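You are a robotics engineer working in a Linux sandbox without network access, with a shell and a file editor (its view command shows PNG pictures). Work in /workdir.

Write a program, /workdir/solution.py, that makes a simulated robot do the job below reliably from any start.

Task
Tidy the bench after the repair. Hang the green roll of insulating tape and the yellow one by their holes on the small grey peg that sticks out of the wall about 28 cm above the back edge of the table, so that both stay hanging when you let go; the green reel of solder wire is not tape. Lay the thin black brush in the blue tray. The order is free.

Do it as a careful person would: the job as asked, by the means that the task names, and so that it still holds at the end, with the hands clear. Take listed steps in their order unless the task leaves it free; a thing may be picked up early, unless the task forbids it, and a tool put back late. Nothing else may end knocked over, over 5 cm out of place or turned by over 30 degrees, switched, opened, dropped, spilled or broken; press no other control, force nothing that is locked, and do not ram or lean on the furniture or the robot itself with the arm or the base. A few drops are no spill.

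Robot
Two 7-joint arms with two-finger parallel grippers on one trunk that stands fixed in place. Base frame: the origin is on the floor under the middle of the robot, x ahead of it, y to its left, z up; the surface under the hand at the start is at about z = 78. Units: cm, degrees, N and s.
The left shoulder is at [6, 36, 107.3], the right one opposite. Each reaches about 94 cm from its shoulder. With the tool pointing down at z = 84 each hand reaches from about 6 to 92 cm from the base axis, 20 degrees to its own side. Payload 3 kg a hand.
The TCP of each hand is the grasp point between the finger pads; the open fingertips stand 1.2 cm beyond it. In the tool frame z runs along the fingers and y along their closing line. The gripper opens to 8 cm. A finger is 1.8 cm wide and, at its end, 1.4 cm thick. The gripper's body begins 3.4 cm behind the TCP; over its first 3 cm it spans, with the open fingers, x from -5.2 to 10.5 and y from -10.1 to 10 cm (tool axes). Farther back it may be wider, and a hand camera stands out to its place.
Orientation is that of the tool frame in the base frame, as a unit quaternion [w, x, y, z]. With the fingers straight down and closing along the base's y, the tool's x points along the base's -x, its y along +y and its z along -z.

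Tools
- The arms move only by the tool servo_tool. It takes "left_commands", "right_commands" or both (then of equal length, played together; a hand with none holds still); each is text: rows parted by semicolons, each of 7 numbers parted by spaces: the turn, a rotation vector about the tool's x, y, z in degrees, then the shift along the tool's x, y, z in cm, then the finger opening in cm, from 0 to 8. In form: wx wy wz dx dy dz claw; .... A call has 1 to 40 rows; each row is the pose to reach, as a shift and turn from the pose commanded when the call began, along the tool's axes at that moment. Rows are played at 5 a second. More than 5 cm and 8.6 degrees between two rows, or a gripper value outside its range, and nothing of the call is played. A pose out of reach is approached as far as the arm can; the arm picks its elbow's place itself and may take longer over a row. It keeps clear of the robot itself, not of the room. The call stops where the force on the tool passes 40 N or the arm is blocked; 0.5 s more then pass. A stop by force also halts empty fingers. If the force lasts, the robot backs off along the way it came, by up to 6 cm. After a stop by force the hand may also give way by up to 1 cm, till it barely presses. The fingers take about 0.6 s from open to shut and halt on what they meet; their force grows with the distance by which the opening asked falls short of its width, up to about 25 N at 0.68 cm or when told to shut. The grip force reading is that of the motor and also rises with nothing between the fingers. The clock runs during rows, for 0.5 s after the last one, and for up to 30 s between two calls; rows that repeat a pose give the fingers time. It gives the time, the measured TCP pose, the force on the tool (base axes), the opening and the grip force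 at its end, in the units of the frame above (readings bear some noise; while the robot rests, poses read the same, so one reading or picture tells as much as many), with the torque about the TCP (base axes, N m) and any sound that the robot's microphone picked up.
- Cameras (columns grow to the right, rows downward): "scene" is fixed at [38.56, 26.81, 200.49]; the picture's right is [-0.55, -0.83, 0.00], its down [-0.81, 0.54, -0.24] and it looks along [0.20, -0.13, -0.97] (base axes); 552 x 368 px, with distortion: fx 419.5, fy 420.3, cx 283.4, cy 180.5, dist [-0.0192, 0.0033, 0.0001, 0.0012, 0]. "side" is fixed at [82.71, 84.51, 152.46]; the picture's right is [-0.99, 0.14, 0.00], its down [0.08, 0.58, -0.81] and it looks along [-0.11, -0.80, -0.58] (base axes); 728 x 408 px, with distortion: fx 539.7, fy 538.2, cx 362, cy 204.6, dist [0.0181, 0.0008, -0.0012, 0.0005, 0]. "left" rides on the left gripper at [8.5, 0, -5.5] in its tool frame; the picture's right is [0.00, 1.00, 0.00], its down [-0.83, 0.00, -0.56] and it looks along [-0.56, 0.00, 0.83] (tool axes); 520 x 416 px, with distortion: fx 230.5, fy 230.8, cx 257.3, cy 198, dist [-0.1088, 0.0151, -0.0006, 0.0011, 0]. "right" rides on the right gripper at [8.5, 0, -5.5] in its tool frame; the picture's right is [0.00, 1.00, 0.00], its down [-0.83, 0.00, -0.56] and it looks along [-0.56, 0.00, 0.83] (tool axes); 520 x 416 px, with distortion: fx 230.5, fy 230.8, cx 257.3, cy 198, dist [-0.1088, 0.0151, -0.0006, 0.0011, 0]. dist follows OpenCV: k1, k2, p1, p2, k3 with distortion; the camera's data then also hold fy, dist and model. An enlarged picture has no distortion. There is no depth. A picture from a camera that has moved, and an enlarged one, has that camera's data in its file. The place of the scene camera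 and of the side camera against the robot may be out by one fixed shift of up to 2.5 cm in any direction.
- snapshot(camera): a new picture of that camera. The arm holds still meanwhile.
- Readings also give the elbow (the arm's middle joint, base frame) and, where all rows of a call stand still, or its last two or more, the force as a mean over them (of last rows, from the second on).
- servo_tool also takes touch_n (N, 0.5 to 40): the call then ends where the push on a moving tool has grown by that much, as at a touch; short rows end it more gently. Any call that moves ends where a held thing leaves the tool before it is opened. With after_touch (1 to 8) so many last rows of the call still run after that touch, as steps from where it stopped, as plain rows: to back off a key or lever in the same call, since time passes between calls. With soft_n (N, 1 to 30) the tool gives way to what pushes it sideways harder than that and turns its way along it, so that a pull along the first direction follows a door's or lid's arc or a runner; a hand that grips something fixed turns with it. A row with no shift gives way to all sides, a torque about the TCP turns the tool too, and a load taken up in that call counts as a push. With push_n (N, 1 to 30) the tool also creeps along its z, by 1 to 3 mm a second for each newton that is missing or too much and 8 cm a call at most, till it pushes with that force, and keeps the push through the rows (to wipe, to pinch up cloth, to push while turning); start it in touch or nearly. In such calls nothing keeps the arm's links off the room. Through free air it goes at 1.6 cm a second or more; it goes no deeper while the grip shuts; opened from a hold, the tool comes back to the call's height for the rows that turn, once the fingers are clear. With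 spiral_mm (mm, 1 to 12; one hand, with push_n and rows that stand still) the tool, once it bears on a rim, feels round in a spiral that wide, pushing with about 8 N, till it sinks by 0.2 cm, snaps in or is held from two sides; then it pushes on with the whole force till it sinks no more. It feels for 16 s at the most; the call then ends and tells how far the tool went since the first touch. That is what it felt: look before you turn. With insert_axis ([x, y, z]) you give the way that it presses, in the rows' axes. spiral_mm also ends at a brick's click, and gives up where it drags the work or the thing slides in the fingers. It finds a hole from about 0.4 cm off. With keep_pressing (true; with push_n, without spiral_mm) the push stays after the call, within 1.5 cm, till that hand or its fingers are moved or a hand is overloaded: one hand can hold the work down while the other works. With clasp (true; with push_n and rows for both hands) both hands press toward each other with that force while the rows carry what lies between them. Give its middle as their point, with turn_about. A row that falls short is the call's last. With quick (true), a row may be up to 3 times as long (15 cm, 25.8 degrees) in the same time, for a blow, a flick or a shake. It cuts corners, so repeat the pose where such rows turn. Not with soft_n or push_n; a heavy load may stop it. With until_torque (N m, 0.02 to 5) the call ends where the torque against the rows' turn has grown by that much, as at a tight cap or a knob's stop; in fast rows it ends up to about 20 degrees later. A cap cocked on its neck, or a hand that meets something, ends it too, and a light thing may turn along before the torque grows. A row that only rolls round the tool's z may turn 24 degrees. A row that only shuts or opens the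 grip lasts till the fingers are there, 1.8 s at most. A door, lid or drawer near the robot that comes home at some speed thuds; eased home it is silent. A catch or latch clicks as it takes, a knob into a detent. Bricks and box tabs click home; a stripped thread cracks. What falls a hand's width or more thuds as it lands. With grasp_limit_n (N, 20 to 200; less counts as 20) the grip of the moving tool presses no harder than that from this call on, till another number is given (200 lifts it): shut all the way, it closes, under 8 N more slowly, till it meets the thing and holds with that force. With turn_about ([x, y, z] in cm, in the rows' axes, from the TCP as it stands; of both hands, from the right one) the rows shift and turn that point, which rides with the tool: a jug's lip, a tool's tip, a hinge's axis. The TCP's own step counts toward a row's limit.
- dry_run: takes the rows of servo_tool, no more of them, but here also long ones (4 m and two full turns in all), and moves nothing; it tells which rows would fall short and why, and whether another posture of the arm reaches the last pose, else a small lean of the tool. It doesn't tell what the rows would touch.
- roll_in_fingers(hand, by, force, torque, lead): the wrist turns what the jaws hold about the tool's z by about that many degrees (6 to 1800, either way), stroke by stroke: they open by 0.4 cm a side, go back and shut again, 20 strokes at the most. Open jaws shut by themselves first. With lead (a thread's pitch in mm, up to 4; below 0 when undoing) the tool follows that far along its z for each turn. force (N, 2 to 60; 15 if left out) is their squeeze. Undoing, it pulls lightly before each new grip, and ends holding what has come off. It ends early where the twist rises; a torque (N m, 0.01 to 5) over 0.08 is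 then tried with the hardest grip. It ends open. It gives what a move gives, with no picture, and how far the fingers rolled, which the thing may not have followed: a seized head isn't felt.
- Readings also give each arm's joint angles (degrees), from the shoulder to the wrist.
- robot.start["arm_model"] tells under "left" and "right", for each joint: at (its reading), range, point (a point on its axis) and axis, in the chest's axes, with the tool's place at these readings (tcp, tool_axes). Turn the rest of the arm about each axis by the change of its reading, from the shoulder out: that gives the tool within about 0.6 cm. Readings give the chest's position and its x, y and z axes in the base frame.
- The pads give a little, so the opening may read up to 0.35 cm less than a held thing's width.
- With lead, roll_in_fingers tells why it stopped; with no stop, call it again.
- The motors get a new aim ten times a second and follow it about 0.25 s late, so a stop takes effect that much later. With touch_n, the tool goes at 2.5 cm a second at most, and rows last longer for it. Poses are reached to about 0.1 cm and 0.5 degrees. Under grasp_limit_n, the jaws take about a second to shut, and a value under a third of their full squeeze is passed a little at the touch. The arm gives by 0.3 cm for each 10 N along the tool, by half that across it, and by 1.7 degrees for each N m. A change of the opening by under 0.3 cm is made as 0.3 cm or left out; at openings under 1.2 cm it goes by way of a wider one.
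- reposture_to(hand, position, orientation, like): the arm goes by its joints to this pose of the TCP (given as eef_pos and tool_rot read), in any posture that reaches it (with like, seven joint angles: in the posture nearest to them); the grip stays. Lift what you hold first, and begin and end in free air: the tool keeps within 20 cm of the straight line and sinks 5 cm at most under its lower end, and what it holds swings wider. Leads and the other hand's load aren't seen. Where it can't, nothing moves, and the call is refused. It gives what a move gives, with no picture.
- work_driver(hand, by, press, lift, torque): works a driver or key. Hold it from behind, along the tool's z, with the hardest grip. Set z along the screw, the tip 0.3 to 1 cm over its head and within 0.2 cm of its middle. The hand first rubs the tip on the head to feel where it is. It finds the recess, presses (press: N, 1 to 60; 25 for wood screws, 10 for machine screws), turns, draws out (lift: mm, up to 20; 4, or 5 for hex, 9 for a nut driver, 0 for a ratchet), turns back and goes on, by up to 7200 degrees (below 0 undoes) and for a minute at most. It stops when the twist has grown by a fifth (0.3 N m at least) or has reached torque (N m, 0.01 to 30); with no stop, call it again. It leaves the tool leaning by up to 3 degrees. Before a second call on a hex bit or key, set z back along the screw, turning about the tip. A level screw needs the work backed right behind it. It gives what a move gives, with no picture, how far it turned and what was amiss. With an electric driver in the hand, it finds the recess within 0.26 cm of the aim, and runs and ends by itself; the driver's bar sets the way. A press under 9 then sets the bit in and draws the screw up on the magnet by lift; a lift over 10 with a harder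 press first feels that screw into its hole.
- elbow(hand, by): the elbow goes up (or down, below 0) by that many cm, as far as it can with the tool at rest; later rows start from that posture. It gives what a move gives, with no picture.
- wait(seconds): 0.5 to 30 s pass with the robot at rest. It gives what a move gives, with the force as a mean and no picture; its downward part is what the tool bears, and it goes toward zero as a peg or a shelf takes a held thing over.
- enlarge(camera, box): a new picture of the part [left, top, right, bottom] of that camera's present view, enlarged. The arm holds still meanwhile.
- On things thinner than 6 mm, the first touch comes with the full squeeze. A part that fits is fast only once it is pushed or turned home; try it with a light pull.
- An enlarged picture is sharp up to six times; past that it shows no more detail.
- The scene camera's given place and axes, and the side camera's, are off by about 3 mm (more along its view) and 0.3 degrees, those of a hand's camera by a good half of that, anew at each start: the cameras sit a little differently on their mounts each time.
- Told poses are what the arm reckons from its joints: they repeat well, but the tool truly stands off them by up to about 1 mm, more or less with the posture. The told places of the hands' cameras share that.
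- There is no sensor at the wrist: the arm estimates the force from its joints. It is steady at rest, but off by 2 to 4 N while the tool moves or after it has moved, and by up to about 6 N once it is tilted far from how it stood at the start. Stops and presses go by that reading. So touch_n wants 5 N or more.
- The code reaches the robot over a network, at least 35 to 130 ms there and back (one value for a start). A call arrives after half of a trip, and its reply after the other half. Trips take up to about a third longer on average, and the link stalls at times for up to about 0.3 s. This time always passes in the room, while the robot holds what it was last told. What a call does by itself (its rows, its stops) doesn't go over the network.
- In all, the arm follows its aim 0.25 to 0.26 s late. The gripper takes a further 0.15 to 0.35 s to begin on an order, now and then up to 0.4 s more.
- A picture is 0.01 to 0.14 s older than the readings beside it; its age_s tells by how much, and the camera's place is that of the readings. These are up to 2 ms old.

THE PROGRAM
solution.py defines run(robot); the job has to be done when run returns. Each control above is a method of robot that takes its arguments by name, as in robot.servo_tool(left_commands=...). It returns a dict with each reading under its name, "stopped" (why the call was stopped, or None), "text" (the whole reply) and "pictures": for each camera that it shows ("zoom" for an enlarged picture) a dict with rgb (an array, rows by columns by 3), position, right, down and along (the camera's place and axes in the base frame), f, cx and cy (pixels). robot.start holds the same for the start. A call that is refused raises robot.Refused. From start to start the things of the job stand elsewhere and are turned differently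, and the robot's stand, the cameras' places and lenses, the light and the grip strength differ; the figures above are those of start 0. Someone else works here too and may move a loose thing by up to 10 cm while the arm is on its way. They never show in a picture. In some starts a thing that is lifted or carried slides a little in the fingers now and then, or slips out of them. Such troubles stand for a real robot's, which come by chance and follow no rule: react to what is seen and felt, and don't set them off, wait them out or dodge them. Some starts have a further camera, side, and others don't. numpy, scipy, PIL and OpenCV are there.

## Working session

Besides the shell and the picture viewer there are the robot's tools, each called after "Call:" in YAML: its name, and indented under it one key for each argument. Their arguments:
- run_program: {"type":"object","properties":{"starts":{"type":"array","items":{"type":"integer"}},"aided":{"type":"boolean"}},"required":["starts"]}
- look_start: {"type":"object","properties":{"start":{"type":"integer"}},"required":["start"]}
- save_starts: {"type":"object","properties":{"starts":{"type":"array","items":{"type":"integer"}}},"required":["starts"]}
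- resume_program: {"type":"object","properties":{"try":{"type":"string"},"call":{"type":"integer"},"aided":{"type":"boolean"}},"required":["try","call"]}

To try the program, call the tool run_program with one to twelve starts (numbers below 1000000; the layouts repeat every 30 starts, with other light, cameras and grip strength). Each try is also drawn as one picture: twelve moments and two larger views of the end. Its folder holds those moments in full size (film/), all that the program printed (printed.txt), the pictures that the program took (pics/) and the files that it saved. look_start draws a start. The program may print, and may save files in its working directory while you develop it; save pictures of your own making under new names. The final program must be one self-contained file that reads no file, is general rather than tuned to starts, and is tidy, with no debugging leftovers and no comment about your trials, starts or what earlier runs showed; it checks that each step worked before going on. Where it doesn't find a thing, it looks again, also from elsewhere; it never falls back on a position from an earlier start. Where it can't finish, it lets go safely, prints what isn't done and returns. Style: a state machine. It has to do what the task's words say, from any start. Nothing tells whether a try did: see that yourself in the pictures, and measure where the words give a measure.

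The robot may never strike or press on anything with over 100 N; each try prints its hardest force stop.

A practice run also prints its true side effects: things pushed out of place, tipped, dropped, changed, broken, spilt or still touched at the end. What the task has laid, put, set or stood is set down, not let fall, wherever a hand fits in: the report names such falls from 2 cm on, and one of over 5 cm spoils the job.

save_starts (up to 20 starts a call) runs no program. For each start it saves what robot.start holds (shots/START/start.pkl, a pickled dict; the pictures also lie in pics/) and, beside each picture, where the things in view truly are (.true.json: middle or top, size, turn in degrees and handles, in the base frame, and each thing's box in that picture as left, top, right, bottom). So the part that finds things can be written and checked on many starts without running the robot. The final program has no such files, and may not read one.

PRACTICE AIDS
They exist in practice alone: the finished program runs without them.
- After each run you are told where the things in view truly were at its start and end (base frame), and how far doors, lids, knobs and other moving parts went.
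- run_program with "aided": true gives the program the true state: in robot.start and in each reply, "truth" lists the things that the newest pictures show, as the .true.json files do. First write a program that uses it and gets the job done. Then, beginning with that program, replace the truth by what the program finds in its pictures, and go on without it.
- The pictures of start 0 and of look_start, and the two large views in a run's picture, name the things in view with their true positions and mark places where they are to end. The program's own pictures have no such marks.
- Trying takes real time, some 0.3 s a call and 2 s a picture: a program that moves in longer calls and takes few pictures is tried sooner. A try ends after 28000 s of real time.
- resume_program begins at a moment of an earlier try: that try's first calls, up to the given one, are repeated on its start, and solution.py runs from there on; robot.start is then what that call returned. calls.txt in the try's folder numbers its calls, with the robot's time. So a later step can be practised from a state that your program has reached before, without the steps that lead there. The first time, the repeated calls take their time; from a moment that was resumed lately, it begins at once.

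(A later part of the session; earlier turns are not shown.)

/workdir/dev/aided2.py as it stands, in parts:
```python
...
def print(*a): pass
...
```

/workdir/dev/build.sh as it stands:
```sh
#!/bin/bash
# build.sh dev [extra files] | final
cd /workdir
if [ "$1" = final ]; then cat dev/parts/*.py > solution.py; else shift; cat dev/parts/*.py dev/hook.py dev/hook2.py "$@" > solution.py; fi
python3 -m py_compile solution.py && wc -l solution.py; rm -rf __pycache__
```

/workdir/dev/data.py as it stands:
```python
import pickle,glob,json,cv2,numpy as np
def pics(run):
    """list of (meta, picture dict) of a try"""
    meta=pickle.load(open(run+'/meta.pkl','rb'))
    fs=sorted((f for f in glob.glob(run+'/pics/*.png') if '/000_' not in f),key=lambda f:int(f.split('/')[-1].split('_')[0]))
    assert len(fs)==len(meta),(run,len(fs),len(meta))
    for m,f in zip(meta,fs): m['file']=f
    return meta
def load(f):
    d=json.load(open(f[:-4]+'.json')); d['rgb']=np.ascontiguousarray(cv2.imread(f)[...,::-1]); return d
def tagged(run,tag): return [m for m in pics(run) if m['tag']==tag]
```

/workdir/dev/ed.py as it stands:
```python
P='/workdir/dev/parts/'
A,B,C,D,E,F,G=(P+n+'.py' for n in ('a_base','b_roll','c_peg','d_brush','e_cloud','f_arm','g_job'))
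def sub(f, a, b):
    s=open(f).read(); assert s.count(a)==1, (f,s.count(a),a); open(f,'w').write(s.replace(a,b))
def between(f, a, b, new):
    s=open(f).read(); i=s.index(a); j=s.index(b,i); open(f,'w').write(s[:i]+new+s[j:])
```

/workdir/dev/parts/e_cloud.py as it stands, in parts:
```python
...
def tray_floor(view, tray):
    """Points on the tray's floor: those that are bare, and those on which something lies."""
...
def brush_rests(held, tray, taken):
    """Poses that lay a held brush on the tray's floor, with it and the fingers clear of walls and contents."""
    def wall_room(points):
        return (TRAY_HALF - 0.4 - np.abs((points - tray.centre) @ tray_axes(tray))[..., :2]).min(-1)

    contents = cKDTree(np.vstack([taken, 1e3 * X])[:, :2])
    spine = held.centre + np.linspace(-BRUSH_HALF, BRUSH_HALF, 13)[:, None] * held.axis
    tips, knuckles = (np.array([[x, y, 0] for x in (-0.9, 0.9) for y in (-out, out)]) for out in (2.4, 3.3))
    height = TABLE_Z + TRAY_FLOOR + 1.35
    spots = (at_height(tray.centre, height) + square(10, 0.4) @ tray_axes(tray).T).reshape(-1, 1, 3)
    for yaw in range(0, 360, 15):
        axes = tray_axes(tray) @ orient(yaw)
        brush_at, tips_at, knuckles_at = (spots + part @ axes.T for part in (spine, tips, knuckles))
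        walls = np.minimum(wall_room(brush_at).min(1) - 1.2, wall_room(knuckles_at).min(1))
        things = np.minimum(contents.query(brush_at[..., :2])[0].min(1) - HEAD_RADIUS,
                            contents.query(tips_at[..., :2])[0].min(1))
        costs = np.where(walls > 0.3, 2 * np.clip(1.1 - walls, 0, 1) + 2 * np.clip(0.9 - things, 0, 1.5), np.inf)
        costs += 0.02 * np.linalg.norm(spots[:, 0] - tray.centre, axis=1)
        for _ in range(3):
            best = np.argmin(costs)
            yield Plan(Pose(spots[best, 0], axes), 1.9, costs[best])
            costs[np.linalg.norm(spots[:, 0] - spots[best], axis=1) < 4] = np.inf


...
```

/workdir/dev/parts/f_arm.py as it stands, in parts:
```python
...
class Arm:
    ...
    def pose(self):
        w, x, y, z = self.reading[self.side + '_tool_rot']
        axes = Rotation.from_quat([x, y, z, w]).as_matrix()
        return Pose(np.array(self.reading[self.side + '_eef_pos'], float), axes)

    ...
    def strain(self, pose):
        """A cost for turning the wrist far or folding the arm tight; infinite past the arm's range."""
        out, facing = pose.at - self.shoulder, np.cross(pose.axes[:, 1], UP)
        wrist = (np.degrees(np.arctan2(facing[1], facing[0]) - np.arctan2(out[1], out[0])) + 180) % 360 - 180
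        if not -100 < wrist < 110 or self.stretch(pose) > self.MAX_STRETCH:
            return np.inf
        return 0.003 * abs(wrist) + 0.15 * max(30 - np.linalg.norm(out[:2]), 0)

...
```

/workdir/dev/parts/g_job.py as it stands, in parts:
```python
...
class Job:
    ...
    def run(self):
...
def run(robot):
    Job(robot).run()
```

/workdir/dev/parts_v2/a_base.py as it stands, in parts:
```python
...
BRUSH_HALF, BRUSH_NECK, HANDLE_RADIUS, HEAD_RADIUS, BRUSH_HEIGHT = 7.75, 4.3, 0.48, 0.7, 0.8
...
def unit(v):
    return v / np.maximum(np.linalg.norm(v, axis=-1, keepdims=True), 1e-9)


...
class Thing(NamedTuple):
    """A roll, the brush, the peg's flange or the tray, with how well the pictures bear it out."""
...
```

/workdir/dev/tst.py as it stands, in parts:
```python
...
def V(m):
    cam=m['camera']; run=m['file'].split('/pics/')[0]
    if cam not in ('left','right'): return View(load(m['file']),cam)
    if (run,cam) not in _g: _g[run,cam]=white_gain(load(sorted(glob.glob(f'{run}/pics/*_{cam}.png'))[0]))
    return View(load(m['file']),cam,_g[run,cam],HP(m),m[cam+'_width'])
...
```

Call:
run_program:
  starts: [108,105]

```text
start 108: the program ran to its end; ended at 209 s after 163 calls; force stops 0; side effects: none; picture: runs/022_start108/film.png
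truly, at the start (base frame, cm): insulating tape middle [74.8, 19.2, 78.9], turned 168.0 degrees; tape peg top [101.0, 25.0, 106.5], turned -90.0 degrees; insulating tape middle [66.5, 16.0, 78.9], turned -90.0 degrees; anti-static brush middle [33.6, 1.0, 78.7], turned 117.0 degrees; parts tray top [32.0, -37.0, 78.3], turned 0.0 degrees; heating plate dial middle [48.6, 27.3, 81.1], turned to 0.0 degrees (shut 0.0, open 270.0); heating plate middle [56.0, 33.5, 81.5], turned -90.0 degrees; cell tester slider middle [52.3, 19.3, 80.7], slid to -0.0 (shut 0.0, open 0.4); cell tester middle [50.5, 16.5, 79.4], turned -90.0 degrees; triple-a cell middle [57.8, 16.5, 78.9], turned -90.0 degrees; triple-a cell middle [59.5, 16.5, 78.9], turned -90.0 degrees; triple-a cell middle [61.2, 16.5, 78.9], turned -90.0 degrees; cell dish middle [59.5, 16.5, 78.7], turned -90.0 degrees; yellow and red screwdriver middle [58.8, -9.3, 80.8], turned -75.0 degrees; remote last key middle [52.7, -13.0, 79.7], slid to -0.0 (shut 0.0, open 0.1)
truly, at the end (base frame, cm): insulating tape middle [102.2, 25.0, 104.7], turned -93.0 degrees; tape peg top [101.0, 25.0, 106.5], turned -90.0 degrees; insulating tape middle [99.9, 25.0, 104.9], turned 86.0 degrees; anti-static brush middle [31.5, -34.9, 79.1], turned -30.0 degrees; parts tray top [32.0, -37.0, 78.3], turned 0.0 degrees; ultrasonic bath lid middle [57.6, 65.0, 90.1], turned to -0.0 degrees (shut 0.0, open 105.0); heating plate middle [56.0, 33.5, 81.5], turned -90.0 degrees; charger start key middle [47.3, -46.3, 79.7], slid to -0.0 (shut 0.0, open 0.2); battery charger middle [53.5, -43.5, 79.9], turned -90.0 degrees; heating plate dial middle [48.6, 27.3, 81.1], turned to 0.0 degrees (shut 0.0, open 270.0); spare phone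 battery middle [50.0, -34.4, 78.2], turned -88.0 degrees; green circuit board middle [49.5, 50.5, 78.1], turned -10.0 degrees; soldering iron middle [62.4, -58.5, 82.1], turned 90.0 degrees; polishing sponge middle [33.0, 45.0, 78.9]; soldering iron lead middle [58.8, -52.6, 78.8]; parts tray middle [32.0, -37.0, 80.0], turned 0.0 degrees
truly, parts that move: heating plate dial turns from 0 (shut) to 270 (open) degrees: 0 at the start, 0 to 0 on the way, 0 at the end; cell tester slider slides from 0 (shut) to 4 (open) mm: -0 at the start, -0 to -0 on the way, -0 at the end; remote last key slides from 0 (shut) to 1 (open) mm: -0 at the start, -0 to -0 on the way, -0 at the end; charger start key slides from 0 (shut) to 2 (open) mm: -0 at the start, -0 to -0 on the way, -0 at the end; spray bottle trigger turns from 0 (shut) to 20 (open) degrees: -0 at the start, -0 to -0 on the way, -0 at the end; press crank turns from 0 (shut) to 1440 (open) degrees: 0 at the start, 0 to 0 on the way, 0 at the end; press platen slides from 0 (shut) to 24 (open) mm: 0 at the start, 0 to 0 on the way, 0 at the end; label printer key slides from 0 (shut) to 2 (open) mm: -0 at the start, -0 to -0 on the way, -0 at the end
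Setback with the yellow roll: it is not seen to lie where it did.

start 105: the program ran to its end; ended at 201 s after 162 calls; force stops 0; side effects: none; picture: runs/022_start105/film.png
truly, at the start (base frame, cm): insulating tape middle [74.5, 16.5, 78.9], turned -90.0 degrees; tape peg top [101.0, 25.0, 106.5], turned -90.0 degrees; insulating tape middle [66.5, 16.0, 78.9], turned -90.0 degrees; anti-static brush middle [33.0, -11.6, 78.7], turned 31.0 degrees; parts tray top [32.0, -37.0, 78.3], turned 0.0 degrees; remote last key middle [52.7, -13.0, 79.7], slid to -0.0 (shut 0.0, open 0.1); remote number nine key middle [53.8, -12.8, 79.7], slid to -0.0 (shut 0.0, open 0.1); yellow and red screwdriver middle [58.8, -9.3, 80.8], turned -75.0 degrees; remote number six key middle [54.9, -12.7, 79.7], slid to -0.0 (shut 0.0, open 0.1); remote number zero key middle [52.5, -11.4, 79.7], slid to -0.0 (shut 0.0, open 0.1); remote number eight key middle [53.6, -11.2, 79.7], slid to -0.0 (shut 0.0, open 0.1); remote number three key middle [56.0, -12.6, 79.7], slid to -0.0 (shut 0.0, open 0.1); remote number five key middle [54.7, -11.1, 79.7], slid to -0.0 (shut 0.0, open 0.1); remote list key middle [52.3, -9.8, 79.7], slid to -0.0 (shut 0.0, open 0.1); mobile phone middle [49.7, -22.6, 78.4], turned 2.0 degrees; remote number two key middle [55.9, -11.0, 79.7], slid to -0.0 (shut 0.0, open 0.1)
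truly, at the end (base frame, cm): insulating tape middle [102.3, 25.0, 104.7], turned 84.0 degrees; tape peg top [101.0, 25.0, 106.5], turned -90.0 degrees; insulating tape middle [100.2, 25.0, 104.9], turned 69.0 degrees; anti-static brush middle [37.5, -36.4, 79.1], turned 91.0 degrees; parts tray top [32.0, -37.0, 78.3], turned 0.0 degrees; ultrasonic bath lid middle [57.6, 65.0, 90.1], turned to -0.0 degrees (shut 0.0, open 105.0); heating plate middle [56.0, 33.5, 81.5], turned -90.0 degrees; charger start key middle [47.3, -46.3, 79.7], slid to -0.0 (shut 0.0, open 0.2); battery charger middle [53.5, -43.5, 79.9], turned -90.0 degrees; heating plate dial middle [48.6, 27.3, 81.1], turned to 0.0 degrees (shut 0.0, open 270.0); spare phone battery middle [50.0, -34.4, 78.2], turned -88.0 degrees; green circuit board middle [49.5, 50.5, 78.1], turned -10.0 degrees; soldering iron middle [62.4, -58.5, 82.1], turned 90.0 degrees; polishing sponge middle [33.0, 45.0, 78.9]; soldering iron lead middle [58.8, -52.6, 78.8]; spare phone battery middle [32.0, -42.0, 78.6], turned 2.0 degrees
truly, parts that move: remote last key slides from 0 (shut) to 1 (open) mm: -0 at the start, -0 to -0 on the way, -0 at the end; remote number nine key slides from 0 (shut) to 1 (open) mm: -0 at the start, -0 to -0 on the way, -0 at the end; remote number six key slides from 0 (shut) to 1 (open) mm: -0 at the start, -0 to -0 on the way, -0 at the end; remote number zero key slides from 0 (shut) to 1 (open) mm: -0 at the start, -0 to -0 on the way, -0 at the end; remote number eight key slides from 0 (shut) to 1 (open) mm: -0 at the start, -0 to -0 on the way, -0 at the end; remote number three key slides from 0 (shut) to 1 (open) mm: -0 at the start, -0 to -0 on the way, -0 at the end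; remote number five key slides from 0 (shut) to 1 (open) mm: -0 at the start, -0 to -0 on the way, -0 at the end; remote list key slides from 0 (shut) to 1 (open) mm: -0 at the start, -0 to -0 on the way, -0 at the end
Setback with the green roll: it is not seen to lie where it did.
```

View /workdir/runs/022_start108/film.png

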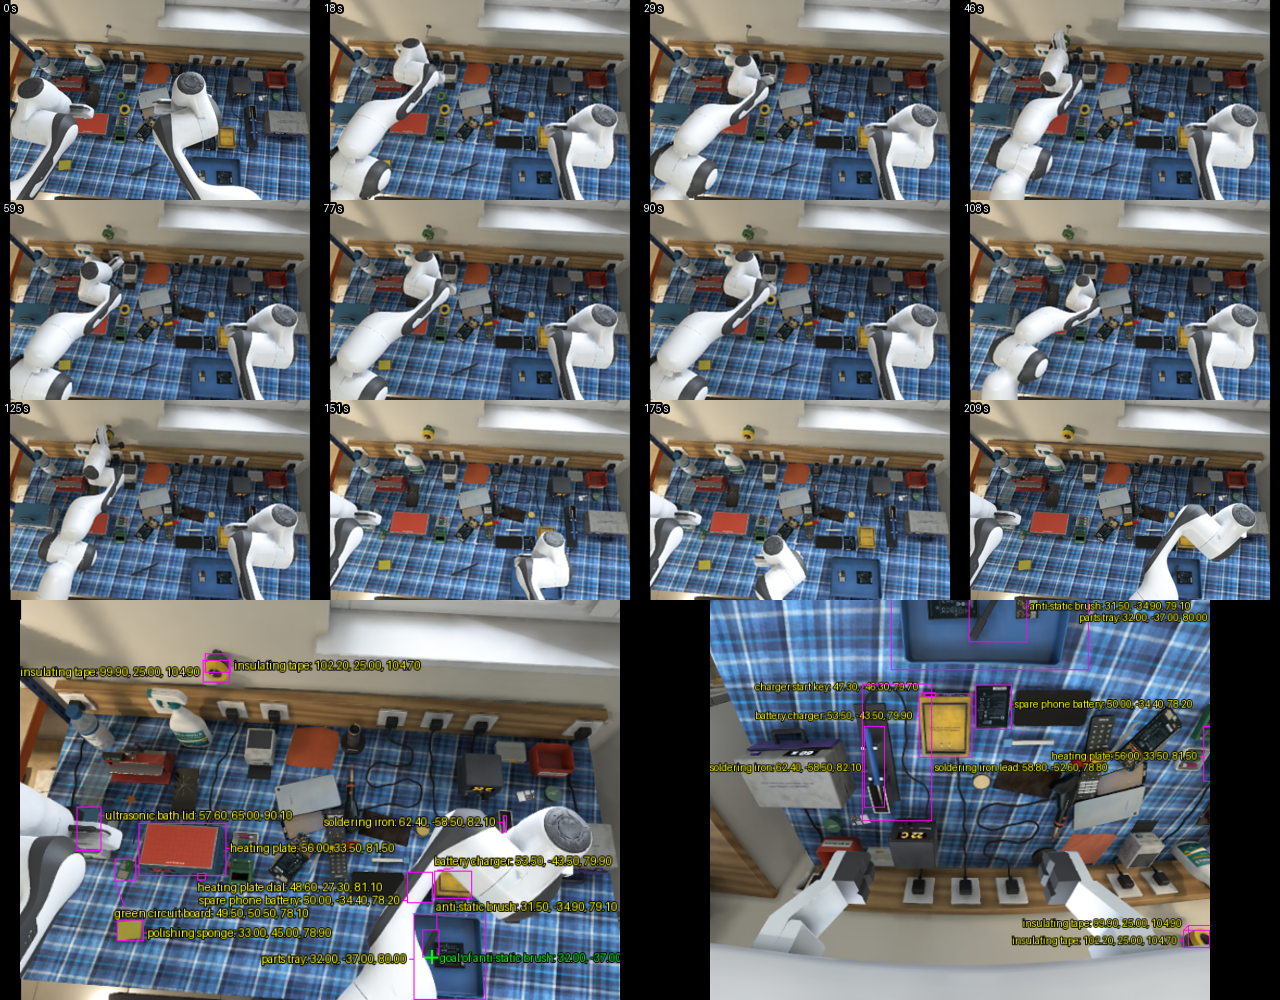

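```bash
cd /workdir; ls runs/022_start108/pics | grep png | tail -8; tail -22 runs/022_start108/calls.txt | cut -c1-130
```

```text
164_right.png
166_right.png
171_right.png
174_right.png
177_right.png
180_right.png
187_right.png
188_zoom.png
142 165.6 s snapshot
143 174.9 s dry_run
144 178.9 s servo_tool
145 179.8 s servo_tool
146 179.9 s snapshot
147 185.2 s servo_tool
148 185.3 s snapshot
149 186.8 s servo_tool
150 188.1 s servo_tool
151 188.2 s snapshot
152 189.1 s dry_run
153 194.2 s servo_tool
154 194.3 s snapshot
155 199.7 s servo_tool
156 200.7 s servo_tool
157 202.3 s servo_tool
158 203.4 s servo_tool
159 205.2 s servo_tool
160 205.3 s snapshot
161 205.9 s enlarge
162 206.8 s servo_tool
163 208.8 s servo_tool
```

```bash
cd /workdir; python3 - <<'EOF'
import cv2,numpy as np
ims=[cv2.resize(cv2.imread(f'/workdir/runs/022_start108/pics/{n}.png'),(520,416)) for n in ('187_right','188_zoom')]
cv2.imwrite('/workdir/view/m.png',np.hstack(ims))
EOF
```

```text
(no output)
```

View /workdir/view/m.png

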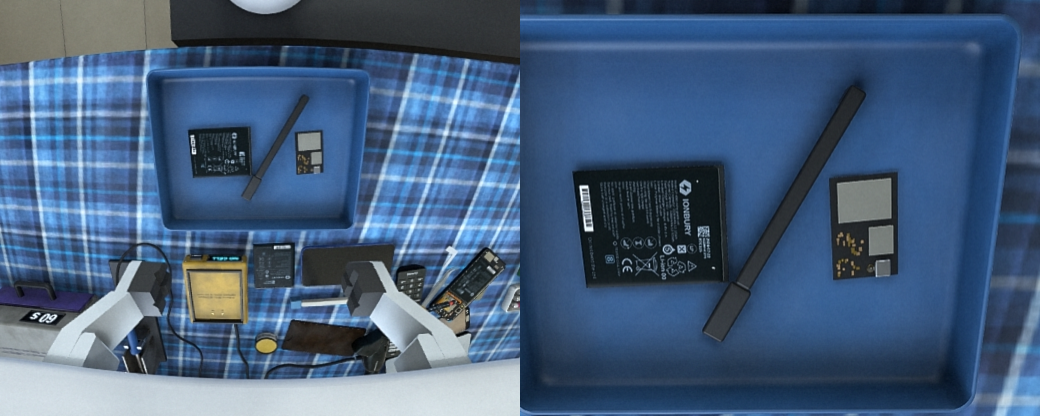

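```bash
cd /workdir; cat > /tmp/e.py <<'EOF'
exec(open('/workdir/dev/ed.py').read())
sub(E, "spine = held.centre + np.linspace(-BRUSH_HALF, BRUSH_HALF, 13)[:, None] * held.axis", "spine = held.centre + np.linspace(-BRUSH_HALF, BRUSH_HALF, 21)[:, None] * held.axis")
sub(E, "[0].min(1) - HEAD_RADIUS,", "[0].min(1) - HEAD_RADIUS - 0.5,")
EOF
python3 /tmp/e.py
cat > /tmp/t.py <<'EOF'
exec(open('/workdir/dev/tst.py').read())
import re
class R: start={'right_joint angles':[0]*7}
arm=Arm(R,'right')
def work(run):
    M=pics(run); L=open(run+'/log.txt').read()
    g=[m for m in M if m['tag']=='find_tray'][-1]
    v=V(g); a,b=re.findall(r'tray \[([^\]]*)\] \[([^\]]*)\]',L)[-1]
    tray=Thing(np.array(a.split(),float),unit(np.array(b.split(),float)))
    bare,taken=tray_floor(v,tray)
    tool=np.array(re.findall(r'see .* tool \[([^\]]*)\]',L)[-1].split(),float)
    t=time.time()
    P=sorted(((p.cost+arm.strain(p.pose),p) for p in brush_rests(Thing(tool,X),tray,taken)),key=lambda x:x[0])
    return f"{run[-11:]} {time.time()-t:.1f}s "+' | '.join(f"{c:.2f} {(p.pose.at-tray.centre)[:2]} {round(np.degrees(np.arctan2(-p.pose.axes[0,1],p.pose.axes[1,1])))}" for c,p in P[:5])
from multiprocessing import Pool
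with Pool(2) as p:
    for o in p.imap(work,sorted(glob.glob('/workdir/runs/021_*'))): print(o,flush=True)
EOF
OMP_NUM_THREADS=1 timeout 560 python3 /tmp/t.py
```

```text
021_start60 1.0s 0.33 [5.2 0.8] 90 | 1.55 [-0.8  2. ] 30 | 1.94 [0.  2.4] -30 | 1.99 [ 4.4 -3.2] 90 | 2.06 [-0.8  2. ] 15
021_start62 0.9s 0.36 [5.2 0.8] 90 | 0.85 [5.2 0.8] -90 | 1.84 [0.  2.4] 30 | 1.99 [0.4 2. ] 15 | 2.12 [-5.2  0.8] 90
021_start64 0.9s 0.74 [5.2 2.8] 90 | 1.69 [0.4 2. ] 15 | 1.69 [0.4 2. ] -15 | 1.83 [0.4 2.4] 30 | 1.84 [-5.2  0.4] 90
021_start65 0.9s 0.48 [5.2 0.8] 90 | 1.64 [-0.8  2. ] 15 | 1.69 [-0.4  2. ] 30 | 1.96 [ 4.8 -3.2] 90 | 2.03 [-5.2  0.4] 90
021_start67 1.0s 0.56 [5.2 0.8] -90 | 0.60 [5.2 0.8] 90 | 1.67 [-0.4  2. ] 15 | 2.03 [-0.4  2. ] -15 | 2.09 [-0.8  1.6] 30
021_start73 1.0s 0.48 [5.2 0.8] 90 | 0.68 [5.2 0.8] -90 | 1.85 [-0.4  2. ] -15 | 1.89 [-0.4  2. ] 15 | 2.23 [0.  2.4] 30
021_start74 0.9s 0.71 [5.2 0.8] 90 | 1.35 [-5.2  0.8] 90 | 1.64 [0.4 2. ] 15 | 1.78 [0.4 2.4] 30 | 1.82 [0.4 2. ] -15
021_start76 1.0s 0.40 [5.2 0.8] 90 | 0.76 [5.2 0.8] -90 | 2.17 [-5.2  1.6] -90 | 2.19 [-0.8  2. ] 15 | 2.23 [-0.4  2. ] 30
021_start78 1.0s 0.38 [5.2 0.8] -90 | 0.80 [5.2 0.8] 90 | 1.96 [ 4.4 -3.2] -90 | 2.01 [0.8 2. ] -15 | 2.05 [0.4 2.4] 30
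021_start79 1.0s 0.50 [5.2 0.8] -90 | 0.66 [5.2 0.8] 90 | 2.01 [ 4.8 -3.2] 90 | 2.06 [0.  2.4] 30 | 2.26 [-5.2  0.4] 90
```

```bash
cd /workdir; dev/build.sh final; awk 'length>120' solution.py; cp solution.py dev/final_v2.py; md5sum solution.py
```

```text
1443 solution.py
f62f6e8cbba4ec9539a72daeb4c64f82  solution.py
```

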